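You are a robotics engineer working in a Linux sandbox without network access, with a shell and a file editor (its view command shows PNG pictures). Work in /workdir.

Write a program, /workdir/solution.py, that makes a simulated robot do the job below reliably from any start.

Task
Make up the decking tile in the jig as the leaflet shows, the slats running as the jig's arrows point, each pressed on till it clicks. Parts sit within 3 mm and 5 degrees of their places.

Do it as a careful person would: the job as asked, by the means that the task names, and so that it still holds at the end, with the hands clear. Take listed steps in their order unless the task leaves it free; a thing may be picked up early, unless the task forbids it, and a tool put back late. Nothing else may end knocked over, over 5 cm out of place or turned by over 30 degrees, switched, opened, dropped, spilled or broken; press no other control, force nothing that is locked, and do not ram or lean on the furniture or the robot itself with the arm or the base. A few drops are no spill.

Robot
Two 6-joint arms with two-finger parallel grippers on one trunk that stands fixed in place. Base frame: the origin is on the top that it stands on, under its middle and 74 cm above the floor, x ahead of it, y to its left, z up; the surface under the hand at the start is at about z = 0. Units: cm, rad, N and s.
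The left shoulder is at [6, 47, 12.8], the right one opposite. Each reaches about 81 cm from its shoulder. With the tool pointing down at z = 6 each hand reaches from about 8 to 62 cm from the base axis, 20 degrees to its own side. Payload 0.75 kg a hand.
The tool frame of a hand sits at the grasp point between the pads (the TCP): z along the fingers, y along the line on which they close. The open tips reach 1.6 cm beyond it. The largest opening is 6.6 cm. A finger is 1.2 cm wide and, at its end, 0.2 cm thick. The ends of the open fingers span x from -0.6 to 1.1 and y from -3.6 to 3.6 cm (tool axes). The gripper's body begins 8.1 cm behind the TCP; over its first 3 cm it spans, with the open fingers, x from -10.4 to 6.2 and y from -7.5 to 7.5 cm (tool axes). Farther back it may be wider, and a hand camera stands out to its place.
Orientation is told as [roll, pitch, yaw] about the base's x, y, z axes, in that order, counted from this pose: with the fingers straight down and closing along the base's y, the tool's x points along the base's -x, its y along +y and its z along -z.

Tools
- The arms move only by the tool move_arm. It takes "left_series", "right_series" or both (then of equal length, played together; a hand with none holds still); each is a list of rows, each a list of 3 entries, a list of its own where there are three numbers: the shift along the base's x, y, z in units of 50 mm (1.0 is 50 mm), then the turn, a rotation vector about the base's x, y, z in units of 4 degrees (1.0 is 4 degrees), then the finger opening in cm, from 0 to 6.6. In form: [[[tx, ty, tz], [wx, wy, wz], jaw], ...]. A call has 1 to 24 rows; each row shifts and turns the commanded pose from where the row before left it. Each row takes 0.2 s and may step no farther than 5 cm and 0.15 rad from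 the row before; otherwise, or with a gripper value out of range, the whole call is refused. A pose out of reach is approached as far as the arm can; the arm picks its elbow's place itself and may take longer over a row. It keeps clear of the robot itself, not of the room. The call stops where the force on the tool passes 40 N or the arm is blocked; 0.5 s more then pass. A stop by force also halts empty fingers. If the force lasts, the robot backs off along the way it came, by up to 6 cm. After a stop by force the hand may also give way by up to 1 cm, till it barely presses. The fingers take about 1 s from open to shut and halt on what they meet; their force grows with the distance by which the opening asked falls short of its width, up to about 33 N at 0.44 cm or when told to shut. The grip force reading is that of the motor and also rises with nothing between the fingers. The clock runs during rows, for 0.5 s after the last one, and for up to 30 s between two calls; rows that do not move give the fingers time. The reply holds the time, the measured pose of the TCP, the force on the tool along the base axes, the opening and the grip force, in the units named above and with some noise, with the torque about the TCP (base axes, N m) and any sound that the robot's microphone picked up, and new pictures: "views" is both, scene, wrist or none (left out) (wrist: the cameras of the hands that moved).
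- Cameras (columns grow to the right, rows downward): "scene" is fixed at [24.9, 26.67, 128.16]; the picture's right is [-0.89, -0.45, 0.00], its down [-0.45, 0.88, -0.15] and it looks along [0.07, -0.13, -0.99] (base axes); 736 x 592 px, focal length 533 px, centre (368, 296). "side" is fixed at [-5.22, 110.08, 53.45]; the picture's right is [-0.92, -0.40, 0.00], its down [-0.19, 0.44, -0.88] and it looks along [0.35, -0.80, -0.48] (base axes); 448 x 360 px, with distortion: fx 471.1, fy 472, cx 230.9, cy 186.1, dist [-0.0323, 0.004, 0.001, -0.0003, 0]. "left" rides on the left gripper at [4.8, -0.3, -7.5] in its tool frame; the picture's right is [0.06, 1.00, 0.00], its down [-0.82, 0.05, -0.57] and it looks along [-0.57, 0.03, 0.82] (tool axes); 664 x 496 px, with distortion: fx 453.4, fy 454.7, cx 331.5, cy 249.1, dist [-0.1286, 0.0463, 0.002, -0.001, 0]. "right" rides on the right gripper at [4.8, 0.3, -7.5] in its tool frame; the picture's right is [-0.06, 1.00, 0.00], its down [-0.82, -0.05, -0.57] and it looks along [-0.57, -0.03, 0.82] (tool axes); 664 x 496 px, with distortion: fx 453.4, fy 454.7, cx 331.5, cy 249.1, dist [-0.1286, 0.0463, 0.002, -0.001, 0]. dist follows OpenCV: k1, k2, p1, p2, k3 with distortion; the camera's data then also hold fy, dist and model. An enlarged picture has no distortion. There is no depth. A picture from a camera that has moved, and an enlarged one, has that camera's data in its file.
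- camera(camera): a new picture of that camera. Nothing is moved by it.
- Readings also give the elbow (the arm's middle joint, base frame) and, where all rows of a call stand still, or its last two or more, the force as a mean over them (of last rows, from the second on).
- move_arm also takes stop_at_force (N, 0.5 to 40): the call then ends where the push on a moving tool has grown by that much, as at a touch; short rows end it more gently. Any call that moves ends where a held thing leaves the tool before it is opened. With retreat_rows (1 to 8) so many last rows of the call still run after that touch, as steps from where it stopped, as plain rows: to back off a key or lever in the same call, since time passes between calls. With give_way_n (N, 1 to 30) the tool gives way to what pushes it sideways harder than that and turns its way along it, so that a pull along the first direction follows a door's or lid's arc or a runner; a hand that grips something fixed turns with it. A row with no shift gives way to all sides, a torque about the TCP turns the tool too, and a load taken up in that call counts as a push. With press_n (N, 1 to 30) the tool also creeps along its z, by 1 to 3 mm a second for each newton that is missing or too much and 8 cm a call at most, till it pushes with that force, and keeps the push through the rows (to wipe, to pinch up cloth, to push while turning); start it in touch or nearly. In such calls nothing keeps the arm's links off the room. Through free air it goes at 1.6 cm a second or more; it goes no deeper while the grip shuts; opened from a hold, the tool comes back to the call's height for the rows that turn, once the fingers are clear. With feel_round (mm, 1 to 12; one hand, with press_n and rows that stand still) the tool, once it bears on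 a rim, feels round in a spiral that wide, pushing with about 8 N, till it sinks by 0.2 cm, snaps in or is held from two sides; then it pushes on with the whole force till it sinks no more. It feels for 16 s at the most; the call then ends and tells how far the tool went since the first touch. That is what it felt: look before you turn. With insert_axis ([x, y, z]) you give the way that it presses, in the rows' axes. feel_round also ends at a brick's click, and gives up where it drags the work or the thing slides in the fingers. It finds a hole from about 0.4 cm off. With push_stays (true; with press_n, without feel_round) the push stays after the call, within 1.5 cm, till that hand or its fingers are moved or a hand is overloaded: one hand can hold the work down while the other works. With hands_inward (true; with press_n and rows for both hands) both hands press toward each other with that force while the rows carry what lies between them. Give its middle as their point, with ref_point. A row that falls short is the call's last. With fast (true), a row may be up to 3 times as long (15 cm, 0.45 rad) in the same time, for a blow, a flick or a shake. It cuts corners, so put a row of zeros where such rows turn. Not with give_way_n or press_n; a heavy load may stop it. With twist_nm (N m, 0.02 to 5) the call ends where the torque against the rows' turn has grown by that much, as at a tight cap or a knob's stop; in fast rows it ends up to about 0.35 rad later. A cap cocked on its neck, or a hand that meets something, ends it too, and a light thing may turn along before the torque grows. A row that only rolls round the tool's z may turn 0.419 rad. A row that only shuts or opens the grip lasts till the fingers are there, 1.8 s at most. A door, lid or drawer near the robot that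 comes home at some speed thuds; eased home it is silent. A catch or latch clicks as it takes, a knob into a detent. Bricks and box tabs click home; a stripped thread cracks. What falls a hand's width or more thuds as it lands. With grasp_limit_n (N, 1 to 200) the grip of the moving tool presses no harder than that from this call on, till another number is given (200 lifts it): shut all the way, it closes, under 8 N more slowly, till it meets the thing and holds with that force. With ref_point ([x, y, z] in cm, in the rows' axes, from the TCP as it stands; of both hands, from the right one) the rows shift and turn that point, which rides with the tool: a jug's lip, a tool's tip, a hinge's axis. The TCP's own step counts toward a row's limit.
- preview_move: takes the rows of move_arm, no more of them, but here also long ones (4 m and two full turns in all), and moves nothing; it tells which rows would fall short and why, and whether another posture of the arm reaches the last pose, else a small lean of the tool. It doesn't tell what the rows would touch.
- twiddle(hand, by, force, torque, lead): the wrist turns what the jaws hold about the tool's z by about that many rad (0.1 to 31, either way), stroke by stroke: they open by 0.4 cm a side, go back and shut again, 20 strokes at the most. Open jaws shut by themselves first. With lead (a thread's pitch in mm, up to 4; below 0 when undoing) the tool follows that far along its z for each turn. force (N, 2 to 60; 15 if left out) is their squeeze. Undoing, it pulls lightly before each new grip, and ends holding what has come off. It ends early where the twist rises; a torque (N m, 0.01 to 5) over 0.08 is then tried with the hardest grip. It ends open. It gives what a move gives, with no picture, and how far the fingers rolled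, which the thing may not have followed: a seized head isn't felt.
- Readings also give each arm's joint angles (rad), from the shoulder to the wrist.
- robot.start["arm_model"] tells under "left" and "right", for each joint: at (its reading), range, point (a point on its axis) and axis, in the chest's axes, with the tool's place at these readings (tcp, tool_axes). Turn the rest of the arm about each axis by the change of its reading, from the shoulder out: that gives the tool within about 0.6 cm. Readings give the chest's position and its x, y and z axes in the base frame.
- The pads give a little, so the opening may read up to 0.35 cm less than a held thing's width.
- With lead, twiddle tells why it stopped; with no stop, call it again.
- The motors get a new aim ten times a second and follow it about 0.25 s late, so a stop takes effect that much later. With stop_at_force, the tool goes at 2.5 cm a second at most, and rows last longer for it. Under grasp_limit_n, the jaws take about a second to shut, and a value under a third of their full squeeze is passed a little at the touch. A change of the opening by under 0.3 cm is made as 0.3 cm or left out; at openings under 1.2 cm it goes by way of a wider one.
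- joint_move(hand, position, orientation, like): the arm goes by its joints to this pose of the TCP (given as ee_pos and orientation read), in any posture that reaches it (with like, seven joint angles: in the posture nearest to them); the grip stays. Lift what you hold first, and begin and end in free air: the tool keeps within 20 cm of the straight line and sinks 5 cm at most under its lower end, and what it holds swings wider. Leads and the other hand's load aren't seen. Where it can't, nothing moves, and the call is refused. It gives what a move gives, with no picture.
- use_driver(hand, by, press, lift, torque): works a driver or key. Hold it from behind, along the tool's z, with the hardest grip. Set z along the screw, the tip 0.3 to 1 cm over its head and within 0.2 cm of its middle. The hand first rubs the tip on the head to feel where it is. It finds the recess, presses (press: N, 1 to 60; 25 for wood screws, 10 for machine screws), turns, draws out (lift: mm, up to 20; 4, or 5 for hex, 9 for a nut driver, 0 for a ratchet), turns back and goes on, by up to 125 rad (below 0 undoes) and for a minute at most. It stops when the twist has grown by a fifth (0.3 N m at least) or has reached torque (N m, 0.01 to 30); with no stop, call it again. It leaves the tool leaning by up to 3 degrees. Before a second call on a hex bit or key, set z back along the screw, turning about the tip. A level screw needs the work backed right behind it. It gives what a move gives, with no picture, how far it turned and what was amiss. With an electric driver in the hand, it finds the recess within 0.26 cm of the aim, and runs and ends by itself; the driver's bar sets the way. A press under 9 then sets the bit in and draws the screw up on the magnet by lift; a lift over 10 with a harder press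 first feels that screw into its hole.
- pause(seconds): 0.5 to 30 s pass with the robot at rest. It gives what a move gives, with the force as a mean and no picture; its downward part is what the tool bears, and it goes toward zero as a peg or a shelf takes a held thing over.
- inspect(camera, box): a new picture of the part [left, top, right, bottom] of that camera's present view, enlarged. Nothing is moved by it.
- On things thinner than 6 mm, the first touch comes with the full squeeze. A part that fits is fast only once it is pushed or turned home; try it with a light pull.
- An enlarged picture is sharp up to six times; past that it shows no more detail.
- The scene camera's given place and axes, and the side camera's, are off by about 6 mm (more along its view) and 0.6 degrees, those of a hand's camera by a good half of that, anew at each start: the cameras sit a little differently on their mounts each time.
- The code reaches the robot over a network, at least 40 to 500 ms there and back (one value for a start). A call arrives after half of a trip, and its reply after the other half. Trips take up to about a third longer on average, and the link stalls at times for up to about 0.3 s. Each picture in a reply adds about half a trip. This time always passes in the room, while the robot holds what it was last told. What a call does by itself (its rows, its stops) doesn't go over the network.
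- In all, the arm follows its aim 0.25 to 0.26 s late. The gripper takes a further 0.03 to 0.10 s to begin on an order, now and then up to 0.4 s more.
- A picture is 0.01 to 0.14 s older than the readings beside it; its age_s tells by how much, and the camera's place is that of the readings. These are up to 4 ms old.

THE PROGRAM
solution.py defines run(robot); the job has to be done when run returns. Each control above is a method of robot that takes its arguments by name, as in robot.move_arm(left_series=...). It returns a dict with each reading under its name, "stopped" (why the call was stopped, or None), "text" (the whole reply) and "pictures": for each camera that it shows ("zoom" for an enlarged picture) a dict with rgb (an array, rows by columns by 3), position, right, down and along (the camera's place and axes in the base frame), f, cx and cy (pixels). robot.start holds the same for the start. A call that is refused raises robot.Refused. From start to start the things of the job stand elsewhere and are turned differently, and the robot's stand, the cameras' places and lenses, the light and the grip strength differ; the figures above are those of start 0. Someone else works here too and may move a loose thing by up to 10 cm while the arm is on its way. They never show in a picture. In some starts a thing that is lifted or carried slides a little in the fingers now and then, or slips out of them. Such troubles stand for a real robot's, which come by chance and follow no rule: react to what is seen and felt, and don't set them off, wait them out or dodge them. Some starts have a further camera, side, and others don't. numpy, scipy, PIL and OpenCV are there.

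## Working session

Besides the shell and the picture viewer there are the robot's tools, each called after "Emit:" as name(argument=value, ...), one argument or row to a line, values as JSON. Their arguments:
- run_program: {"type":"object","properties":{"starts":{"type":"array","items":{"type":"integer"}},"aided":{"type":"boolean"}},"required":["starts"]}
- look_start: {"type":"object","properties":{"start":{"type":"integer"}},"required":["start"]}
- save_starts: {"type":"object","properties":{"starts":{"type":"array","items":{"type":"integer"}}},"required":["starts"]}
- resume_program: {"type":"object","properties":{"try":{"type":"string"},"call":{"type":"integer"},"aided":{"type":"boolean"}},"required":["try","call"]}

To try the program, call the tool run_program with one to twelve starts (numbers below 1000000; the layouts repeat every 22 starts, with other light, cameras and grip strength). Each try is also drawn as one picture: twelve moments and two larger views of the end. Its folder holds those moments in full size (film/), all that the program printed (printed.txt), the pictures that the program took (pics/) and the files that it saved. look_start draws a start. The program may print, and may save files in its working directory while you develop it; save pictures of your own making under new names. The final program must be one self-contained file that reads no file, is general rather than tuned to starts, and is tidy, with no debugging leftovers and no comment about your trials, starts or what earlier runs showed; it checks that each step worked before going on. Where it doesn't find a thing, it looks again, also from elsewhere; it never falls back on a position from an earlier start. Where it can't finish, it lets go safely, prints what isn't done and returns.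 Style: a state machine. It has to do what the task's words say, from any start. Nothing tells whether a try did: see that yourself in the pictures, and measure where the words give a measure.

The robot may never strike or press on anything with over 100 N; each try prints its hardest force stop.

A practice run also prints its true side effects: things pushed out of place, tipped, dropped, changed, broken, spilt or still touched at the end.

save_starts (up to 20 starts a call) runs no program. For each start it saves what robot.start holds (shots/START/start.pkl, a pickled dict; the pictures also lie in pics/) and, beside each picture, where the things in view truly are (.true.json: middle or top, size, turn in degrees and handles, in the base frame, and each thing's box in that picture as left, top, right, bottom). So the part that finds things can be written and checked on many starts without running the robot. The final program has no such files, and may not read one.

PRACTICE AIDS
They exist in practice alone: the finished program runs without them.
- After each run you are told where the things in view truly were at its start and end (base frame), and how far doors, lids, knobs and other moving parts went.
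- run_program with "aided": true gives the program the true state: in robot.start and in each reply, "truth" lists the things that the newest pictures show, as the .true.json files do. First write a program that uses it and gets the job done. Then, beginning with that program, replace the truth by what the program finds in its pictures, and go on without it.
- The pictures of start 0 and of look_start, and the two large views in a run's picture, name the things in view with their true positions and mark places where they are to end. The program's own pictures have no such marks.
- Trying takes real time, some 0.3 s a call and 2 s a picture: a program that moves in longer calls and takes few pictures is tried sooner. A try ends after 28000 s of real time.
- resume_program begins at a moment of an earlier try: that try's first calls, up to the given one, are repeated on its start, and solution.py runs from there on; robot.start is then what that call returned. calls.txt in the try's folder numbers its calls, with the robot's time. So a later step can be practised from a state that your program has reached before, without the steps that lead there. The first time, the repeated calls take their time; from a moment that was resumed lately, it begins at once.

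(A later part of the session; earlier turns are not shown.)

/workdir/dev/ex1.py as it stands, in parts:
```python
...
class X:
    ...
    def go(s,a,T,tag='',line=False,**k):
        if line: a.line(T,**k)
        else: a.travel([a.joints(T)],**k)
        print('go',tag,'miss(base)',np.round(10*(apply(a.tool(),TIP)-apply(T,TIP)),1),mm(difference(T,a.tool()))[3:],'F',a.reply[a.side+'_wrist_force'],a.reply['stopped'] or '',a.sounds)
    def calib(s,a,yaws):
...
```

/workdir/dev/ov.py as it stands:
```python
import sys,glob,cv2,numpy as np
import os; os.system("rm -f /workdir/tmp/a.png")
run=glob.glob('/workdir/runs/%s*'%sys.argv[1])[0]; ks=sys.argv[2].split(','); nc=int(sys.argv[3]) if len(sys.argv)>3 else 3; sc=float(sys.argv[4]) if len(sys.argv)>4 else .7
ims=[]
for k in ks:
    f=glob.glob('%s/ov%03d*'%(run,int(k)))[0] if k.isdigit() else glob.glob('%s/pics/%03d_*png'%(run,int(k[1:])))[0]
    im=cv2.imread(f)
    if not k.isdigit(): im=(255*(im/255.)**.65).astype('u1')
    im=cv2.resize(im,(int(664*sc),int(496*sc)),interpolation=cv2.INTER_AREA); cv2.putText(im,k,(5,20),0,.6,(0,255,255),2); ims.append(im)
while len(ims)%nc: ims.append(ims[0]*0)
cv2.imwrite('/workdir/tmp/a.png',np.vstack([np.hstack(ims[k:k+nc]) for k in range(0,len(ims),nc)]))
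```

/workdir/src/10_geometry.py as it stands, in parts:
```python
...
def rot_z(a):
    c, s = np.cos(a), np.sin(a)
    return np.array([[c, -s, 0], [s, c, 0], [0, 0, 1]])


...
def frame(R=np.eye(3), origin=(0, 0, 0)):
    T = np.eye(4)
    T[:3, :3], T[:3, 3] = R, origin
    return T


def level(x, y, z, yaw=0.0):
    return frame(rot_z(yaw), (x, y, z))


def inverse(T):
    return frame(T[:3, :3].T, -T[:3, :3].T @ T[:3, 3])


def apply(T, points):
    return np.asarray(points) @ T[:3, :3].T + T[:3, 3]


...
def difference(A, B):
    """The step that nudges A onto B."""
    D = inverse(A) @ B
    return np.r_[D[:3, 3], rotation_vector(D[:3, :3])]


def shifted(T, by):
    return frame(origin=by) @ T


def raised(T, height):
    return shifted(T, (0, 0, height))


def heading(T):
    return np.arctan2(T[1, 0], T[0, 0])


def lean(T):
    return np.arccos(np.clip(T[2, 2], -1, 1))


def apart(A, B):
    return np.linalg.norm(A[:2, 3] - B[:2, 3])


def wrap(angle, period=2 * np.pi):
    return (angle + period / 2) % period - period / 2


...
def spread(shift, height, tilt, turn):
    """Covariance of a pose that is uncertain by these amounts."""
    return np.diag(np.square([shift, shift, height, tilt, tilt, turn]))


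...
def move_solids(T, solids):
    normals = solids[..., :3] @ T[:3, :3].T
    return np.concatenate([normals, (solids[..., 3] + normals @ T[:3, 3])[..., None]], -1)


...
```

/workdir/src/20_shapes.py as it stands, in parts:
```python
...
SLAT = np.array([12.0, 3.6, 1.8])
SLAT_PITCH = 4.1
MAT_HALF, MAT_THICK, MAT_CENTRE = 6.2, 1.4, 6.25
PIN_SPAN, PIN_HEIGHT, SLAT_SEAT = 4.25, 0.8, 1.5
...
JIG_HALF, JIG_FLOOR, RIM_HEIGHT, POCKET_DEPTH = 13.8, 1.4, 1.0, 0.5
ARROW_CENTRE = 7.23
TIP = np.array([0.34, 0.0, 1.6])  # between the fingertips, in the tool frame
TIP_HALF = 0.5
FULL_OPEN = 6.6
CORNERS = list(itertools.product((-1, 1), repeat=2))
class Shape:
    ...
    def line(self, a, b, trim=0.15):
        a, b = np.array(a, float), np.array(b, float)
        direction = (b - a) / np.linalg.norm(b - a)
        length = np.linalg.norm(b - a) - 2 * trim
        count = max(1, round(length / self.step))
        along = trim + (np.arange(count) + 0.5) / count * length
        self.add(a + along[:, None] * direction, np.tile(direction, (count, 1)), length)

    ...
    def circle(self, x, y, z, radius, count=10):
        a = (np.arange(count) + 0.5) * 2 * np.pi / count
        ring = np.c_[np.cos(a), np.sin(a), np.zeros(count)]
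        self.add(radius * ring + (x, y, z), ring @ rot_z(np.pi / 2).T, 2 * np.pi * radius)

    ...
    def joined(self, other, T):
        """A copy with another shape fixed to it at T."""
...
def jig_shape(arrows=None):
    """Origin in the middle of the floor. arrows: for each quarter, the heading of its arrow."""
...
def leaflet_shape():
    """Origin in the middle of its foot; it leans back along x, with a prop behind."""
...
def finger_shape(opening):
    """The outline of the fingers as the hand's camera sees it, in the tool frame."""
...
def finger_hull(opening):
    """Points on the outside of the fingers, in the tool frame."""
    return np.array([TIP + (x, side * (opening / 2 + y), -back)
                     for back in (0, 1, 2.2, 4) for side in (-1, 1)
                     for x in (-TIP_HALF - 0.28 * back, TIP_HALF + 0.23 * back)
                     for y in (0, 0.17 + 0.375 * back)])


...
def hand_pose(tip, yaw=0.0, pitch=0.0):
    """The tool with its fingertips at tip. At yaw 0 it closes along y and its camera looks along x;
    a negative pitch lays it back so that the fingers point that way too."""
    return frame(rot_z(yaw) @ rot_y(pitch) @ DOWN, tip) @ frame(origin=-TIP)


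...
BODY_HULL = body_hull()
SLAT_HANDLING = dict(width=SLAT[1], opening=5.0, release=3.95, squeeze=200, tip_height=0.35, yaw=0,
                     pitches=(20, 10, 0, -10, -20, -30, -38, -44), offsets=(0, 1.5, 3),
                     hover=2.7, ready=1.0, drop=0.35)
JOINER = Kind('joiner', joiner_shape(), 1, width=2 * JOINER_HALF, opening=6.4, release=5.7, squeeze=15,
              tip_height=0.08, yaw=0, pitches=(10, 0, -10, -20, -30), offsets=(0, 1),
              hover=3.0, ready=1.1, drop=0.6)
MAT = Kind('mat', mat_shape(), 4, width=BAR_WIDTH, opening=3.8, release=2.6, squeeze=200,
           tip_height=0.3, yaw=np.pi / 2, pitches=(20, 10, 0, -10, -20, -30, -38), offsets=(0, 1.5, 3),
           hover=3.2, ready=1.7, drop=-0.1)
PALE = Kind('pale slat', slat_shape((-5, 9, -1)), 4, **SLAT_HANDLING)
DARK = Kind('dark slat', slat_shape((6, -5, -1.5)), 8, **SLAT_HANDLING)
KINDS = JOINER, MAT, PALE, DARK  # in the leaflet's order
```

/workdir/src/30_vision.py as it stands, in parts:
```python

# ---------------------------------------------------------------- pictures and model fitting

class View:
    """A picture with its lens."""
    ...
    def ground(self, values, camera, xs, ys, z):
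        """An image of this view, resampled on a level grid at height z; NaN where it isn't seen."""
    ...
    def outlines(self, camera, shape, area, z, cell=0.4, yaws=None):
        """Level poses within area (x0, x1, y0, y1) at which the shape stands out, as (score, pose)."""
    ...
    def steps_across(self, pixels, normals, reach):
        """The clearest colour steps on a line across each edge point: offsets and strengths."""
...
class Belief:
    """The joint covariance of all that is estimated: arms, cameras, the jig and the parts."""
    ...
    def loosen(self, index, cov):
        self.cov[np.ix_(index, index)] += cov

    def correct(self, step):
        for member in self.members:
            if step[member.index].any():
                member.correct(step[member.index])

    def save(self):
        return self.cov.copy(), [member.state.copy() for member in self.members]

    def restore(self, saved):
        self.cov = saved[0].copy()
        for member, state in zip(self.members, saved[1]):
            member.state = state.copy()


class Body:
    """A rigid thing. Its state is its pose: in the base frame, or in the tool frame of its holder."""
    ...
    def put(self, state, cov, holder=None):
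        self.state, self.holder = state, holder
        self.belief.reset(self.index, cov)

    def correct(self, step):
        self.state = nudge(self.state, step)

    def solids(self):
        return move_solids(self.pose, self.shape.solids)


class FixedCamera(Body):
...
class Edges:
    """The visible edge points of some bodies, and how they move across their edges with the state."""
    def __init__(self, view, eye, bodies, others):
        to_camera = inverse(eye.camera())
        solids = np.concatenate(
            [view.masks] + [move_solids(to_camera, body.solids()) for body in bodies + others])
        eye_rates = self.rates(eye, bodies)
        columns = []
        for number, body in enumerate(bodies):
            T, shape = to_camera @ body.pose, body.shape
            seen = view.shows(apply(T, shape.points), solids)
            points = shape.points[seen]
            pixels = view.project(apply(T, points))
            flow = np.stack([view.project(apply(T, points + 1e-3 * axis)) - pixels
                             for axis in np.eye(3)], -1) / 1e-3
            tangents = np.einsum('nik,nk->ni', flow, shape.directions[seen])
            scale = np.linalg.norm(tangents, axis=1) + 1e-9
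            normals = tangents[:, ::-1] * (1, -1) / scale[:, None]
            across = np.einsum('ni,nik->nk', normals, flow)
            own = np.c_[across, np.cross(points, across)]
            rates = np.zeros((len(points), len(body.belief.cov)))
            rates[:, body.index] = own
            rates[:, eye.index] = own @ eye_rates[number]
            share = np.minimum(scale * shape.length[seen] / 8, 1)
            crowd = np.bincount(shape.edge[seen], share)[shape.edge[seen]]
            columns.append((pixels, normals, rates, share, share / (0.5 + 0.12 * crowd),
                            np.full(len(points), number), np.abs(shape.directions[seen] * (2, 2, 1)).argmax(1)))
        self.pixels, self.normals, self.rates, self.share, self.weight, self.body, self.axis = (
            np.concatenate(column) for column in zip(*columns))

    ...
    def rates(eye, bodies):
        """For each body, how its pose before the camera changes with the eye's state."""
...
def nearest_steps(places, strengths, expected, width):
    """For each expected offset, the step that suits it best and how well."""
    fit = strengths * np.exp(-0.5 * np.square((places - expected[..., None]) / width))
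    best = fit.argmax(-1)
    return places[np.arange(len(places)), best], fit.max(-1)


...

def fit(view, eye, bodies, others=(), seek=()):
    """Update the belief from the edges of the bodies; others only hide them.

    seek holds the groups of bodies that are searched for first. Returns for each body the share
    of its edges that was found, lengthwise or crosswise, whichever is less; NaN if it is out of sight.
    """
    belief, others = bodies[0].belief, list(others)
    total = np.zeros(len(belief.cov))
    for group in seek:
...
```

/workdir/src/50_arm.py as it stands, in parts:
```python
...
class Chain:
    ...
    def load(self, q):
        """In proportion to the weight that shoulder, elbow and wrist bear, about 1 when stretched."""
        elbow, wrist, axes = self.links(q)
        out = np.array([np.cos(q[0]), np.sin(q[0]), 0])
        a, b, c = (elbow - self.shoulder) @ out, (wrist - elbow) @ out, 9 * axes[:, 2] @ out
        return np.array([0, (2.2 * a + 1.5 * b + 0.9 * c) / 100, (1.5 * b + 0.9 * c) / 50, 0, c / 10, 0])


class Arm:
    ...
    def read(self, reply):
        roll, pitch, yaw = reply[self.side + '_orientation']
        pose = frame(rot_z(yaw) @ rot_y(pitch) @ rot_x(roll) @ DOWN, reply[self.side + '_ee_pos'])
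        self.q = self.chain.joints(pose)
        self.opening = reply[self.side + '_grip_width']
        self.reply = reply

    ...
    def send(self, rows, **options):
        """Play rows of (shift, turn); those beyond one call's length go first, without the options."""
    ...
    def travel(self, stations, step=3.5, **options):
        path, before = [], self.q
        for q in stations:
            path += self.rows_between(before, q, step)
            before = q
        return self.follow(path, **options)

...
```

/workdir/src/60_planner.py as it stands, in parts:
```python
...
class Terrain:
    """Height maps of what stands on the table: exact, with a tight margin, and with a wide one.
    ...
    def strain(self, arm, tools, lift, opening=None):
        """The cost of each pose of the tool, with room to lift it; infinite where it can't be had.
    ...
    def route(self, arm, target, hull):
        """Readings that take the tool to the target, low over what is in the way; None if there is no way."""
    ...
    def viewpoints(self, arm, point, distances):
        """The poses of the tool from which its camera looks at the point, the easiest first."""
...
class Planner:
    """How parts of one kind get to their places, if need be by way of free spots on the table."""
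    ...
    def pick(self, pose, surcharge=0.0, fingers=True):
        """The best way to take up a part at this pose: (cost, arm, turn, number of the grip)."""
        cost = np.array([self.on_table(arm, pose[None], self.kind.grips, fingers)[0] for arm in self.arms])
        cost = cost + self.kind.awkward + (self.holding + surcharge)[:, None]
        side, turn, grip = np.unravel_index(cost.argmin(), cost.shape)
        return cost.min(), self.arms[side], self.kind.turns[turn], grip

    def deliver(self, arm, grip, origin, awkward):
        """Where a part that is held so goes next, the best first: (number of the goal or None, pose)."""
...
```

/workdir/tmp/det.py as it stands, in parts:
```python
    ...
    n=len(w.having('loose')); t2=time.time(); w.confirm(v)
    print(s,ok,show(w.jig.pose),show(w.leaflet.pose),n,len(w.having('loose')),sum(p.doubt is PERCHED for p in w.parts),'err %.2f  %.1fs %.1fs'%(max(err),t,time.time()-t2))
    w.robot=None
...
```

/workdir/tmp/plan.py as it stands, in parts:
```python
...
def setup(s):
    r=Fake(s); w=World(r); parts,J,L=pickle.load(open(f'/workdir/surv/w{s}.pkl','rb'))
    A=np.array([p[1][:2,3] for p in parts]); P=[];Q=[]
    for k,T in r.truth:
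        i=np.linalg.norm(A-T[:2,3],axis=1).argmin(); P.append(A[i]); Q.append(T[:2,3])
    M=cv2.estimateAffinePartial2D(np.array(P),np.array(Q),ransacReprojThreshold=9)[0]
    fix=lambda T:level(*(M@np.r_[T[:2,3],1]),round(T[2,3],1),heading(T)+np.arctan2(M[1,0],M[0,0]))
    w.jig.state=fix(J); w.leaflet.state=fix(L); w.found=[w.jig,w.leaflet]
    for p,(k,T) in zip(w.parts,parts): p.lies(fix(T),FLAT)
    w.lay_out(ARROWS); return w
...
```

```bash
cd /workdir
python - <<'E'
p='/workdir/src/30_vision.py'; s=open(p).read()
s=s.replace('''            columns.append((pixels, normals, rates, share, share / (0.5 + 0.12 * crowd),
                            np.full(len(points), number), np.abs(shape.directions[seen] * (2, 2, 1)).argmax(1)))
        self.pixels, self.normals, self.rates, self.share, self.weight, self.body, self.axis = (''','''            directions = shape.directions[seen] @ body.pose[:3, :3].T @ bodies[0].pose[:3, :3]
            columns.append((pixels, normals, rates, share, share / (0.5 + 0.12 * crowd),
                            np.abs(directions * (2, 2, 1)).argmax(1)))
        self.pixels, self.normals, self.rates, self.share, self.weight, self.axis = (''')
a=s.index("def fit(view")
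s=s[:a]+'''def fit(view, eye, bodies, others, seek):
    """Update the belief from the edges of the bodies; others only hide them. seek begins with a search.

    Returns the share of the edges that was found, lengthwise or crosswise, whichever is less.
    """
    belief = bodies[0].belief
    total = np.zeros(len(belief.cov))
    for narrowing in (1, 0.08) if seek else ():
        edges = Edges(view, eye, bodies, others)
        if len(edges.share) < 8:
            return 0.0
        step = search(view, edges, narrowing * belief.cov)
        belief.correct(step)
        total += step
    for widths in ((3, 2.2, 1.6), (1.5, 1.2, 1.2)):
        edges = Edges(view, eye, bodies, others)
        if len(edges.share) < 8:
            return 0.0
        places, strengths = view.steps_across(edges.pixels, edges.normals, 8)
        step = np.zeros(len(total))
        for width in widths:
            target, match = nearest_steps(places, strengths, edges.rates @ step, width)
            pull = edges.rates.T * (match * edges.weight)
            information = pull @ edges.rates
            cov = np.linalg.solve(np.eye(len(total)) + belief.cov @ information, belief.cov)
            step = cov @ (pull @ target + information @ total) - total
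        belief.correct(step)
        total += step
    belief.cov = (cov + cov.T) / 2
    found = np.bincount(edges.axis, np.minimum(match / 0.5, 1) * edges.share, 2)
    return (found / np.maximum(np.bincount(edges.axis, edges.share, 2), 2))[:2].min()
'''
open(p,'w').write(s)
p='/workdir/src/20_shapes.py'; s=open(p).read()
s=s.replace("release=3.95, squeeze=200, tip_height=0.35, yaw=0,","release=3.95, squeeze=200, yaw=0,")
s=s.replace("4, **SLAT_HANDLING)","4, tip_height=0.35, **SLAT_HANDLING)").replace("8, **SLAT_HANDLING)","8, tip_height=0.65, **SLAT_HANDLING)")
open(p,'w').write(s)
E
cat > src/70_world.py <<'E'

# ---------------------------------------------------------------- what is known of the table

TABLE = (-8, 88, -78, 78)
FIXED = np.zeros((6, 6))
FLAT = spread(0.5, 0.02, 0.002, 0.05)  # doubt about a part that lies on the table
PERCHED = spread(0.7, 0.8, 0.12, 0.07)  # and about one that lies on something else


class Part(Body):
    """Its status is 'lost', 'loose', 'held', 'seated' (in the jig) or 'clicked' (one with its mat)."""

    def __init__(self, belief, kind):
        super().__init__(belief, kind.shape, np.eye(4), FIXED)
        self.kind, self.status, self.perched = kind, 'lost', False
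        self.surcharge = np.zeros((2, len(kind.grips)))  # for each arm and grip, from failures

    def lies(self, pose, perched):
        self.status, self.perched = 'loose', perched
        self.put(pose, FIXED)

    def lose(self):
        self.status = 'lost'
        self.put(self.pose, FIXED)

    def coincides(self, pose, distance):
        turn = wrap(heading(pose) - heading(self.pose), 2 * np.pi / self.kind.shape.symmetry)
        return apart(pose, self.pose) < distance and abs(turn) < 0.2


class Place:
    """Where a part belongs, on the jig or on a mat."""

    def __init__(self, kind, base, offset):
        self.kind, self.base, self.offset = kind, base, offset
        self.surcharge = np.zeros(2)  # for each arm, from failures

    @property
    def pose(self):
        return self.base.pose @ self.offset


class World:
    def __init__(self, robot):
        self.robot, self.belief = robot, Belief()
        self.arms = [Arm(robot, side, self.belief) for side in ('left', 'right')]
        self.camera = FixedCamera(self.belief, None, View(robot.start['pictures']['scene']).given_pose, FIXED)
        self.jig = Body(self.belief, jig_shape(), np.eye(4), FIXED)
        self.leaflet = Body(self.belief, leaflet_shape(), np.eye(4), FIXED)
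        self.fixtures = []  # the jig and the leaflet, once they are found
        self.parts = [Part(self.belief, kind) for kind in KINDS for _ in range(kind.count)]
        self.places = []  # those still to be filled

    def having(self, *status):
        return [part for part in self.parts if part.status in status]

    def standing(self):
        return self.fixtures + self.having('loose', 'seated')

    def terrain(self, margin=1.5, without=()):
        low = [body for body in self.standing() if body is not self.leaflet and body not in without]
        tall = [body for body in self.fixtures if body is self.leaflet]
        return Terrain([arm.chain.shoulder for arm in self.arms], low, tall, margin)

    def scene(self):
        return View(self.robot.camera(camera='scene')['pictures']['scene'])

    def fit(self, view, eye, bodies, least=0.6, seek=True):
        """Fit the bodies to the view. Returns how well they were found, or 0 with nothing changed."""
        saved = self.belief.save()
        others = [body for body in self.standing() + self.having('held')
                  if body not in bodies and (apart(body.pose, bodies[0].pose) < 30 or body is self.leaflet)]
        share = fit(view, eye, bodies, others, seek)
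        if share >= least:
            return share
        self.belief.restore(saved)
        return 0.0

    def refit(self, view, eye, body, pose, doubt, least=0.6, seek=True):
        """Fit one body afresh from this guess, and hold it fixed there."""
        body.put(pose, doubt)
        share = self.fit(view, eye, [body], least, seek)
        body.put(body.pose, FIXED)
        return share

    def find_fixture(self, view, eye, body, height, area, yaws=None):
        """Find the jig or the leaflet."""
        before = body.pose
        for _, pose in view.outlines(eye.camera(), body.shape, area, height, 0.6, yaws)[:3]:
            if self.refit(view, eye, body, pose, FLAT, 0.5):
                self.fixtures += [] if body in self.fixtures else [body]
                return True
        body.put(before, FIXED)
        return False

    def find_leaflet(self, view):
        if self.leaflet not in self.fixtures or not self.refit(view, self.camera, self.leaflet, self.leaflet.pose, FLAT, 0.5):
            self.find_fixture(view, self.camera, self.leaflet, 0, (30, 85, -45, 45), np.radians(np.arange(-40, 41, 2.5)))

    def read_arrows(self, view, eye):
        """For each quarter of the jig the heading of its arrow, or None if one of them isn't clear."""
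        brightness, arrows = np.log(view.rgb.mean(2) + 6), {}
        along, across = np.r_[-2.4:-0.8:0.2, 1:2.5:0.2], np.arange(-0.3, 0.31, 0.1)
        for i, j in CORNERS:
            lines = []
            for yaw in (0, np.pi / 2):
                camera = inverse(self.jig.pose @ level(i * ARROW_CENTRE, j * ARROW_CENTRE, 0, yaw)) @ eye.camera()
                lines.append(view.ground(brightness, camera, along, across, 0).min(1).mean())
            if not abs(lines[0] - lines[1]) > 0.15:
                return None
            arrows[i, j] = np.argmin(lines) * np.pi / 2
        return arrows

    def lay_out(self, arrows):
        self.jig.shape = jig_shape(arrows)
        self.places = [Place(JOINER, self.jig, level(0, 0, -POCKET_DEPTH))]
        self.places += [Place(MAT, self.jig, level(i * MAT_CENTRE, j * MAT_CENTRE, 0, yaw))
                        for (i, j), yaw in arrows.items()]

    def fill(self, place, part):
        self.places.remove(place)
        if place.base is self.jig:
            part.status = 'seated'
            part.put(place.pose, spread(0.06, 0.005, 0.001, 0.006))
        else:
            part.status = 'clicked'
            part.put(place.pose, FIXED)
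            place.base.shape = place.base.shape.joined(part.shape, place.offset)
        if part.kind is MAT:
            self.places += [Place(DARK if row else PALE, part, level(0, row * SLAT_PITCH, SLAT_SEAT))
                            for row in (-1, 0, 1)]

    def confirm(self, view):
        """Check in the scene picture that the parts on the table are still where they were."""
        for part in self.having('loose'):
            if not part.perched and not self.refit(view, self.camera, part, part.pose, FLAT / 4, 0.65, False):
                part.lose()

    def discover(self, view, eye, area, cell=0.4):
        """Look in this view for the parts that are lost."""
        camera = eye.camera()
        if self.leaflet in self.fixtures:
            view.masks = np.concatenate([view.masks, move_solids(inverse(camera), self.leaflet.solids())])
        kinds = [kind for kind in KINDS if any(part.kind is kind for part in self.having('lost'))]
        candidates = [(score, kind, pose) for kind in kinds
                      for score, pose in view.outlines(camera, kind.shape, area, 0, cell)[:30] if score > 0.45]
        terrain = self.terrain()
        for _, kind, pose in sorted(candidates, key=lambda candidate: -candidate[0]):
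            lost = [part for part in self.having('lost') if part.kind is kind]
            if not lost or any(other.kind is kind and other.coincides(along_sight(camera, pose, other.pose[2, 3]), 3)
                               for other in self.having('loose', 'seated', 'clicked')):
                continue
            part = min(lost, key=lambda part: apart(part.pose, pose))
            support = terrain.height(terrain.exact, apply(pose, kind.shape.probes[:, 0]))
            perched = np.mean(support > 0.2) > 0.1
            guess = along_sight(camera, pose, np.percentile(support, 70)) if perched else pose
            share, pose = max(((self.refit(view, eye, part, guess @ level(0, 0, 0, turn), FLAT, 0.65), part.pose)
                               for turn in ((0, np.pi / 2) if kind is MAT else (0,))), key=lambda trial: trial[0])
            if share:
                part.lies(pose, perched)


def along_sight(camera, pose, height):
    """The pose, slid along the camera's line of sight to this height."""
    sight = camera[:3, 3] - pose[:3, 3]
    return shifted(pose, sight * (height - pose[2, 3]) / sight[2])
E
cat > src/80_job.py <<'E'

# ---------------------------------------------------------------- the job

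State = enum.Enum('State', 'FIND_JIG CALIBRATE SURVEY SEARCH PLAN APPROACH GRIP CARRY SET_DOWN SEAT CHECK PRESS '
                           'DRAG FINISH DONE')
PICTURE = dict(rest=2, views='wrist')  # ends a move with a picture taken at rest
STILL = (np.zeros(3), np.zeros(3))


def backed_off(tool, height):
    """The tool drawn back along its fingers till they are that much higher."""
    return tool @ frame(origin=(0, 0, height / tool[2, 2]))


class Job:
    """A state machine: each state is a method that does one step, checks it and returns the next state."""

    MOST_MOVES = 80

    def __init__(self, robot):
        self.robot, self.world = robot, World(robot)
        self.moves, self.searches, self.trouble = 0, 0, ''
        self.arm = self.part = self.place = self.planner = None
        self.turn = self.number = self.spot = None
        self.clicked = False

    def step(self, state):
        return getattr(self, state.name.lower())()

    # ---- what the states share

    def move(self, arm, target, margin=1.5, **options):
        """Take the tool to the target over what is in the way."""
        hull = [BODY_HULL, finger_hull(max(arm.jaw, arm.opening))]
        hull += [apply(part.state, part.kind.underside) for part in self.world.having('held') if part.holder is arm]
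        stations = self.world.terrain(margin).route(arm, target, np.vstack(hull))
        return stations is not None and arm.travel(stations, **options)

    def park(self):
        """Take both hands to the sides, out of the scene camera's view."""
        for arm in self.world.arms:
            waist = np.sign(arm.chain.shoulder[1]) * np.radians(70)
            home = hand_pose((*(arm.chain.shoulder + 21 * rot_z(waist)[:, 0])[:2], 22), waist)
            for _ in range(3):
                if apart(arm.tool(), home) < 5 or self.move(arm, home):
                    break
                arm.line(backed_off(arm.tool(), 5))

    def give_up(self, trouble):
        self.trouble = trouble
        return State.FINISH

    def blame_grip(self):
        self.part.surcharge[self.world.arms.index(self.arm), self.number] += 0.8
        self.part.surcharge += 0.2

    def blame_place(self):
        self.place.surcharge[self.world.arms.index(self.arm)] += 0.4

    def holding(self):
        return abs(self.arm.opening - self.part.kind.width + 0.1) < 0.5

    def dropped(self):
        self.part.lose()
        self.arm.line(raised(self.arm.tool(), 2))
        self.searches = 0
        return State.SURVEY

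    def look_at_held(self, view):
        """Check how the part sits in the fingers. A small difference is left to the earlier measure."""
        world, part = self.world, self.part
        saved, before = world.belief.save(), part.state
        along = part.state[:3, :3].T @ (1, 0, 0)
        closing = part.state[:3, :3].T @ (0, 1, 0)
        world.belief.loosen(part.index, np.block([[0.5 * (np.eye(3) - np.outer(closing, closing)), np.zeros((3, 3))],
                                                  [np.zeros((3, 3)), 0.01 * np.outer(closing, closing)]])
                            + spread(0.03, 0.03, 0.015, 0.015))
        seen = world.fit(view, self.arm, [part], 0.5)
        slide = np.abs(difference(before, part.state))
        if not seen or (slide[:3].max() < 0.2 and slide[3:].max() < 0.03):
            world.belief.restore(saved)
            world.belief.loosen(part.index, spread(0.02, 0.02, 0.004, 0.003))
            world.fit(view, self.arm, [part], 0.5, seek=False)
        return seen

    def look_at_work(self, view):
        world = self.world
        return world.fit(view, self.arm, [world.jig] + world.having('seated'), 0.4)

    def goal(self):
        return self.spot if self.place is None else self.place.pose @ self.turn

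    def let_go(self, opening, height):
        """Open the fingers and draw them back; the part is taken to lie where it was held."""
        pose = self.part.pose
        self.arm.grip(opening)
        self.part.lies(pose, False)
        self.arm.line(backed_off(self.arm.tool(), height), **PICTURE)

    # ---- the states

    def find_jig(self):
        world = self.world
        for _ in range(3):
            self.park()
            view = world.scene()
            world.find_leaflet(view)
            if world.find_fixture(view, world.camera, world.jig, JIG_FLOOR, TABLE):
                arrows = world.read_arrows(view, world.camera)
                if arrows:
                    world.lay_out(arrows)
                    return State.CALIBRATE
        return self.give_up('the jig and its arrows were not found')

    def calibrate(self):
        """Look at the jig from several sides, to learn where the hands and the cameras truly are."""
        world = self.world
        world.jig.put(world.jig.pose, spread(1.4, 0.04, 0.002, 0.015))
        fingers = Body(world.belief, None, np.eye(4), FIXED)
        for arm in world.arms:
            tools = world.terrain(3.5).viewpoints(arm, world.jig.pose[:3, 3], (22, 30))
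            taken, good, fingers_seen = [], 0, False
            while tools and good < 5 and len(taken) < 9:
                joints = arm.chain.joints(np.array(tools)) * (2, 2, 2, 1, 1, 0.5)
                novelty = [min((np.linalg.norm(q - other) for other in taken), default=0) for q in joints]
                taken.append(joints[np.argmax(novelty)])
                if not self.move(arm, tools.pop(np.argmax(novelty)), 3.5, **PICTURE):
                    continue
                view = arm.view()
                if not fingers_seen:
                    masks, view.masks = view.masks, view.masks[:0]
                    fingers.shape, fingers.holder = finger_shape(arm.opening), arm
                    fingers_seen = world.fit(view, arm, [fingers], 0.6)
                    view.masks = masks
                good += world.fit(view, arm, [world.jig], 0.6) > 0
            self.park()
            if good < 2:
                return self.give_up(f'the {arm.side} hand camera does not make out the jig')
        world.jig.put(world.jig.pose, FIXED)
        world.camera.put(world.camera.pose, spread(0.6, 1.0, 0.011, 0.011))
        world.fit(world.scene(), world.camera, [world.jig], 0.5)
        world.camera.put(world.camera.pose, FIXED)
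        return State.SURVEY

    def survey(self):
        world = self.world
        if not world.places:
            return State.FINISH
        self.park()
        view = world.scene()
        world.find_leaflet(view)
        world.confirm(view)
        if world.having('lost'):
            world.discover(view, world.camera, TABLE)
        return State.SEARCH if world.having('lost') and not self.searches else State.PLAN

    def search(self):
        """Look for lost parts with the hands' cameras, first where they were last."""
        world = self.world
        self.searches += 1
        points = [np.array([x, y, 0.0]) for x in (8, 35, 60) for y in (-56, -28, 0, 28, 56)]
        points.sort(key=lambda point: np.linalg.norm(point - world.having('lost')[0].pose[:3, 3]))
        for point in [world.having('lost')[0].pose[:3, 3]] + points:
            arm = min(world.arms, key=lambda arm: np.linalg.norm(arm.chain.shoulder - point))
            if arm is not self.arm:
                self.park()
            self.arm, arm.jaw = arm, FULL_OPEN
            tools = world.terrain().viewpoints(arm, point, (34, 40))
            if tools and self.move(arm, tools[0], **PICTURE):
                x, y, _ = point
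                world.discover(arm.view(), arm, (x - 20, x + 20, y - 20, y + 20), 0.25)
            if not world.having('lost'):
                break
        self.park()
        return State.PLAN

    def plan(self):
        world = self.world
        self.moves += 1
        if self.moves > self.MOST_MOVES:
            return self.give_up('too many attempts failed')
        kind = min((place.kind for place in world.places), key=KINDS.index)
        self.places = [place for place in world.places if place.kind is kind]
        self.planner = Planner(world.terrain(), world.arms, kind, [place.pose for place in self.places],
                               [place.surcharge for place in self.places])
        options = []
        for part in world.having('loose'):
            if part.kind is kind:
                cost, *how = self.planner.pick(part.pose, part.surcharge, not part.perched)
                options.append((cost - 10 * part.perched, part, *how))
        if not options:
            return State.SEARCH if self.searches < 2 else self.give_up(f'a {kind.name} was not found')
        cost, self.part, arm, self.turn, self.number = min(options, key=lambda option: option[0])
        if not np.isfinite(cost):
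            return State.DRAG
        if arm is not self.arm:
            self.park()
        self.arm = arm
        return State.APPROACH

    def approach(self):
        """Bring the open hand over the part and look at it."""
        arm, part = self.arm, self.part
        expected = part.pose
        tool = expected @ self.turn @ part.kind.grips[self.number]
        arm.jaw = part.kind.opening
        if not self.move(arm, backed_off(tool, (4.5 if part.perched else 2.8) / -tool[2, 2]), **PICTURE):
            self.blame_grip()
            return State.SURVEY
        part.put(expected, PERCHED if part.perched else FLAT)
        seen = self.world.fit(arm.view(), arm, [part], 0.6)
        if not seen or any(other.coincides(part.pose, 1.5) and abs(other.pose[2, 3] - part.pose[2, 3]) < 0.9
                           for other in self.world.having('seated', 'clicked') if other.kind is part.kind):
            self.blame_grip()
            part.lose()
            self.searches = 0
            return State.SURVEY
        return State.GRIP

    def grip(self):
        arm, part, kind = self.arm, self.part, self.part.kind
        tool = part.pose @ self.turn @ kind.grips[self.number]
        arm.line(backed_off(tool, 2.2))
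        down = arm.line(backed_off(tool, 0.15), step=0.7, touching=True)
        if down and arm.tool()[2, 3] - tool[2, 3] < 0.6:
            arm.settle(tool, np.eye(4), (0.3, 0.15, 0.07, 0.025, 0.025, 0.03), 3)
            arm.grip(0, grasp_limit_n=kind.squeeze, views='wrist')
        if not down or arm.jaw or not self.holding():
            self.blame_grip()
            self.let_go(kind.opening, 3)
            part.lose()
            return State.SURVEY
        self.world.belief.loosen(part.index, spread(0.1, 0.02, 0.005, 0.03))
        self.world.fit(arm.view(), arm, [part], 0.5)
        part.status = 'held'
        part.put(inverse(arm.tool()) @ part.pose, spread(0.06, 0.04, 0.015, 0.008), arm)
        arm.line(raised(arm.tool(), Planner.LIFT), step=1.4)
        return State.CARRY

    def carry(self):
        arm, part = self.arm, self.part
        grip = inverse(part.state)
        for number, pose in self.planner.deliver(arm, grip, part.pose, part.kind.awkward[self.number]):
            if not self.holding():
                return self.dropped()
            if self.move(arm, raised(pose, part.kind.hover) @ grip, **PICTURE) and self.holding():
                self.place, self.spot = None if number is None else self.places[number], pose
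                if number is None:
                    return State.SET_DOWN
                self.turn = inverse(self.planner.goals[number]) @ pose
                return State.SEAT
        self.blame_grip()
        self.place, self.spot = None, level(*part.pose[:2, 3], 0, heading(part.pose))
        return State.SET_DOWN

    def set_down(self):
        arm, part = self.arm, self.part
        self.look_at_held(arm.view())
        arm.line(raised(self.spot, 0.1) @ inverse(part.state), step=0.7, touching=True, rest=1)
        if not self.holding():
            return self.dropped()
        arm.grip(part.kind.opening)
        part.lies(level(*part.pose[:2, 3], 0, heading(part.pose)), False)
        arm.line(backed_off(arm.tool(), 3))
        return State.SURVEY

    def seat(self):
        """Line the part up over its place by the hand's camera, lower it and let go."""
        arm, part, kind = self.arm, self.part, self.part.kind
        for body in self.world.having('seated'):
            self.world.belief.loosen(body.index, spread(0.02, 0, 0, 0.002))
        for height in (kind.hover, kind.ready):
            if height < kind.hover:
                arm.line(raised(self.goal(), height) @ inverse(part.state), step=0.7, touching=True, **PICTURE)
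            if not self.holding():
                return self.dropped()
            view = arm.view()
            self.look_at_held(view)
            self.look_at_work(view)
            slack = 2.5 if height == kind.hover else 1
            arm.settle(raised(self.goal(), height), part.state, slack * np.array((0.07, 0.07, 0.12, 0.02, 0.015, 0.01)))
        arm.line(raised(self.goal(), kind.drop) @ inverse(part.state), step=0.4, touching=True, rest=1)
        self.clicked = 'snap' in arm.sounds
        self.let_go(kind.release, 3.2)
        return State.CHECK

    def check(self):
        """See whether the part lies in its place; if not, it is taken up again."""
        arm, part, world = self.arm, self.part, self.world
        view = arm.view()
        self.look_at_work(view)
        goal = self.goal()
        if not world.refit(view, arm, part, raised(goal, 0.15), spread(0.25, 0.35, 0.05, 0.035), 0.5):
            self.blame_place()
            part.lose()
            self.searches = 0
            return State.SURVEY
        miss = apply(inverse(goal) @ part.pose, part.kind.underside) - part.kind.underside
        if np.abs(miss[:, :2]).max() > 0.4 or miss[:, 2].max() > 0.55:
            self.blame_place()
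            part.perched = True
            return State.PLAN
        if self.place.base is not world.jig:
            return State.PRESS
        world.fill(self.place, part)
        return State.SURVEY

    def press(self):
        """Press on the middle of the slat, with the fingertips, till it clicks."""
        arm, world = self.arm, self.world
        top = apply(self.place.pose, (0, 0, SLAT[2] + 0.9))
        angles = list(itertools.product(np.arange(16) * np.pi / 8, np.radians((20, 10, 0, -10, -20, -30, -40))))
        tools = np.array([hand_pose(top + (0, 0, TIP_HALF * abs(np.sin(pitch))), yaw, pitch) for yaw, pitch in angles])
        cost = (world.terrain().strain(arm, tools, 4) + 2 * np.square(angles)[:, 1]
                + 0.05 * np.abs(arm.chain.joints(tools) - arm.q).sum(1))
        tool = tools[cost.argmin()]
        arm.jaw = 1.5
        for force in (25, 30, 30):
            if self.clicked or not self.move(arm, tool):
                break
            arm.send([STILL] * 10, press_n=force, insert_axis=[0, 0, -1])
            self.clicked = 'snap' in arm.sounds
            arm.line(raised(tool, 4), step=1.3)
        if not self.clicked:
            self.blame_place()
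            self.part.perched = True
            return State.PLAN
        world.fill(self.place, self.part)
        return State.SURVEY

    def drag(self):
        return self.give_up(f'a {self.part.kind.name} is out of reach')

    def finish(self):
        self.park()
        missing = collections.Counter(part.kind.name for part in self.world.having('lost', 'loose', 'held'))
        if missing:
            print(f'Not done, since {self.trouble}. Still to be fitted:',
                  ', '.join(f'{count} x {name}' for name, count in missing.items()))
        else:
            print('The tile is made up, and every slat has clicked.')
        return State.DONE


def run(robot):
    job, state = Job(robot), State.FIND_JIG
    while state is not State.DONE:
        state = job.step(state)
E
cat > dev/lib.py <<'E'
import glob,sys,pickle,time,os
for _f in sorted(glob.glob('/workdir/src/*.py')): exec(compile(open(_f).read(),_f,'exec'))
np.set_printoptions(precision=2,suppress=True,linewidth=200)
def overlay(view,eye,bodies,others=(),g=.65):
    im=(255*(view.rgb/255.)**g).astype('u1'); e=Edges(view,eye,list(bodies),list(others))
    if len(e.pixels):
        pl,st=view.steps_across(e.pixels,e.normals,8); _,m=nearest_steps(pl,st,np.zeros(len(pl)),1.2)
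        for u,k in zip(e.pixels,m): cv2.circle(im,(int(u[0]*8),int(u[1]*8)),8,(0,255,0) if k>.25 else (255,0,255),-1,cv2.LINE_AA,3)
    return im
def montage(ims,nc,sc,name='/workdir/tmp/a.png'):
    ims=[cv2.resize(i,(int(664*sc),int(496*sc)),interpolation=cv2.INTER_AREA) for i in ims]
    while len(ims)%nc: ims.append(ims[0]*0)
    cv2.imwrite(name,np.vstack([np.hstack(ims[k:k+nc]) for k in range(0,len(ims),nc)])[...,::-1])
ARROWS={(1,1):0,(-1,-1):0,(1,-1):np.pi/2,(-1,1):np.pi/2}
def mm(d): return np.round(np.r_[d[:3]*10,np.degrees(d[3:])],1)
def show(T): return np.round(np.r_[T[:3,3],np.degrees([heading(T),lean(T)])],2)
def fmt(a): return '['+' '.join('%g'%x for x in np.round(a,1)+0.)+']'
def save_state(robot,obj,name):
    class P(pickle.Pickler):
        def persistent_id(s,o):
            if o is robot: return 'robot'
            if isinstance(o,Kind): return o.name
            if isinstance(o,Planner): return 'planner'
    with open(name,'wb') as f: P(f).dump(obj)
def load_state(robot,name):
    class U(pickle.Unpickler):
        def persistent_load(s,i): return {'robot':robot,'planner':None,**{k.name:k for k in KINDS}}[i]
    return U(open(name,'rb')).load()
E
cat > dev/hooks.py <<'E'
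"""development wrapper: logs to log.txt, overlays ovNNN.jpg, checkpoints ckCALL.pkl (before SURVEY/PLAN)"""
import lib, traceback
from lib import *
LOG=open('log.txt','w'); N={'ov':0}
def log(*a): print(*a,file=LOG,flush=True)
class Rec:
    def __init__(s,robot,n=0): s._r=robot; s.n=n; s.start=robot.start; s.Refused=robot.Refused; s.last={}
    def __getattr__(s,name):
        f=getattr(s._r,name)
        def call(**k):
            r=f(**k); s.n+=1; s.last=r
            odd=[l for l in r.get('text','').splitlines() if l.startswith('heard') or 'reach' in l]
            if odd or r.get('stopped'): log('    #%d'%s.n,r.get('stopped') or '',*odd)
            return r
        return call
def name(w,b): return b.kind.name.split()[0]+str(w.parts.index(b)) if b in w.parts else 'jig' if b is w.jig else 'leaf' if b is w.leaflet else 'fing'
_fit=lib.fit
def fit_(view,eye,bodies,others,seek):
    w=N['job'].world; T0=inverse(eye.camera())@bodies[0].pose
    r=_fit(view,eye,bodies,others,seek); d=mm(difference(T0,inverse(eye.camera())@bodies[0].pose))
    if eye is not w.camera or r<.65:
        N['ov']+=1; cv2.imwrite('ov%03d.jpg'%N['ov'],overlay(view,eye,bodies,others)[...,::-1])
        log('    ov%d #%d'%(N['ov'],w.robot.n),'scene' if eye is w.camera else '',name(w,bodies[0]),'' if seek else 'tight','%.2f'%r,fmt(d))
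    return r
lib.fit=fit_
_settle=Arm.settle
def settle(s,T,part,tol,*a):
    n=s.robot.n; m=_settle(s,T,part,tol,*a); log('    settle %.1f in %d'%(m,s.robot.n-n),fmt(mm(difference(T,s.tool()@part)))); return m
Arm.settle=settle
_grip=Arm.grip
def grip(s,o,**k):
    j=N['job']
    if j.part is not None and j.part.status=='held' and o>0: log('    release at',fmt(mm(difference(j.goal(),j.part.pose))),'F',s.reply[s.side+'_wrist_force'],'held',s.opening)
    r=_grip(s,o,**k); log('    grip',o,'->',s.opening); return r
Arm.grip=grip
def pitch(G): return round(np.degrees(np.arccos(-G[2,2])))*(1 if G[2,0]>0 else -1)
def run(robot,resume=None,stop=None,first=None):
    R=Rec(robot); t0=time.time()
    if resume: job,state,R.n=load_state(R,resume); state=State[first or state]
    else: job,state=Job(R),State.FIND_JIG
    N['job']=job; w=job.world
    while state is not State.DONE:
        if state in (State.SURVEY,State.PLAN):
            for a in w.arms: a.reply={**a.reply,'pictures':{}}
            save_state(R,(job,state.name,R.n),'ck%d%s.pkl'%(R.n,state.name[0]))
            if stop and stop(job,state): break
        log(state.name,'#%d t=%d'%(R.n,time.time()-t0))
        before=state
        try: state=job.step(state)
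        except Exception: log(traceback.format_exc()); raise
        if before is State.CALIBRATE: log('  jig',show(w.jig.pose),*['\n  '+a.side+fmt(a.state[:12]*1e3)+fmt(mm(a.state[18:])) for a in w.arms])
        if before is State.SURVEY and w.having('lost'): log('  LOST',[name(w,p) for p in w.having('lost')])
        if before is State.PLAN and state is State.APPROACH:
            G=job.part.kind.grips[job.number]; log('  ==',name(w,job.part),fmt(show(job.part.pose)),job.arm.side,'pitch',pitch(G),'off',fmt(apply(G,TIP)),'PERCHED' if job.part.perched else '')
        if before is State.GRIP and state is State.CARRY: log('    in hand',fmt(mm(difference(inverse(job.part.kind.grips[job.number]),job.part.state@job.turn))))
        if before is State.CARRY and state is not State.SURVEY: log('    to',fmt(show(job.goal())))
        if before is State.CHECK: log('    lies',fmt(mm(difference(job.goal(),job.part.pose))))
        if (before.name,state.name) in {('APPROACH','SURVEY'),('GRIP','SURVEY'),('CARRY','SURVEY'),('SEAT','SURVEY'),('CHECK','PLAN'),('PRESS','PLAN')} or state.name in ('SEARCH','DRAG') or (before.name in('CHECK','SET_DOWN') and job.part.status=='lost'):
            log('  !!',before.name,'->',state.name); print('!!',before.name,state.name,R.n)
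    print('moves',job.moves,'calls',R.n,'real',int(time.time()-t0))
E
cat > solution.py <<'E'
import sys; sys.path.insert(0,'/workdir/dev')
import hooks
def run(robot): hooks.run(robot,stop=lambda j,s:j.moves>=7)
E
sed -i 's/ov%03d\*/ov%03d.*/' dev/ov.py
sed -i 's/w.found=/w.fixtures=/; s/p.lies(fix(T),FLAT)/p.lies(fix(T),False)/' tmp/plan.py; sed -i 's/p.doubt is PERCHED/p.perched/' tmp/det.py; python tmp/det.py 0 17
```

```text
0 (True, True, True) [37.09 10.95  1.39  1.13  0.03] [60.25 14.96  0.   -2.73  0.01] 17 17 0 err 1.69  2.9s 0.3s
17 (True, True, True) [36.48  2.01  1.4   0.33  0.04] [58.75  8.    0.   -3.41  0.03] 17 17 0 err 2.64  3.4s 0.3s
```

Emit:
run_program(
  starts=[2],
)

```text
start 2: the program ran to its end; ended at 519 s after 181 calls; force stops 0; side effects: none; picture: runs/016_start2/film.png
truly, at the start (base frame, cm): corner joiner middle [54.7, 29.7, 0.9], turned 150.0 degrees; tile mat middle [25.2, 43.9, 1.1], turned -38.0 degrees; tile mat middle [20.7, 21.3, 1.1], turned -62.0 degrees; tile mat middle [41.4, 22.2, 1.1], turned -101.0 degrees; tile mat middle [46.1, 44.8, 1.1], turned 13.0 degrees; dark slat middle [11.4, -13.0, 0.9], turned -26.0 degrees; pale slat middle [29.7, -39.5, 0.9], turned -89.0 degrees; dark slat middle [37.1, -41.8, 0.9], turned -90.0 degrees; dark slat middle [69.0, -30.7, 0.9], turned 177.0 degrees; pale slat middle [52.3, -20.8, 0.9], turned 86.0 degrees; dark slat middle [18.9, -35.0, 0.9], turned -120.0 degrees; dark slat middle [27.6, -21.8, 0.9], turned -84.0 degrees; pale slat middle [43.6, -26.3, 0.9], turned -68.0 degrees; dark slat middle [40.1, -54.5, 0.9], turned -4.0 degrees; dark slat middle [52.6, -37.2, 0.9], turned -5.0 degrees; pale slat middle [34.9, -22.5, 0.9],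 turned -80.0 degrees
truly, at the end (base frame, cm): corner joiner middle [37.5, -0.1, 1.8], turned 179.0 degrees; tile mat middle [43.8, 6.1, 2.5], turned 180.0 degrees; tile mat middle [31.3, -6.2, 2.5], turned -180.0 degrees; tile mat middle [43.8, -6.0, 3.3], turned 90.0 degrees; tile mat middle [31.2, 6.3, 2.5], turned 90.0 degrees; dark slat middle [11.4, -13.0, 0.9], turned -26.0 degrees; pale slat middle [29.7, -39.5, 0.9], turned -89.0 degrees; dark slat middle [37.1, -41.8, 0.9], turned -90.0 degrees; dark slat middle [69.0, -30.7, 0.9], turned 177.0 degrees; pale slat middle [52.3, -20.8, 0.9], turned 86.0 degrees; dark slat middle [18.9, -35.0, 0.9], turned -120.0 degrees; dark slat middle [27.6, -21.8, 0.9], turned -84.0 degrees; pale slat middle [43.6, -26.3, 0.9], turned -68.0 degrees; dark slat middle [40.1, -54.5, 0.9], turned -4.0 degrees; dark slat middle [52.6, -37.2, 0.9], turned -5.0 degrees; pale slat middle [34.9, -22.5, 0.9], turned -80.0 degrees
!! APPROACH SURVEY 159
!! CHECK PLAN 181
moves 7 calls 181 real 414
```

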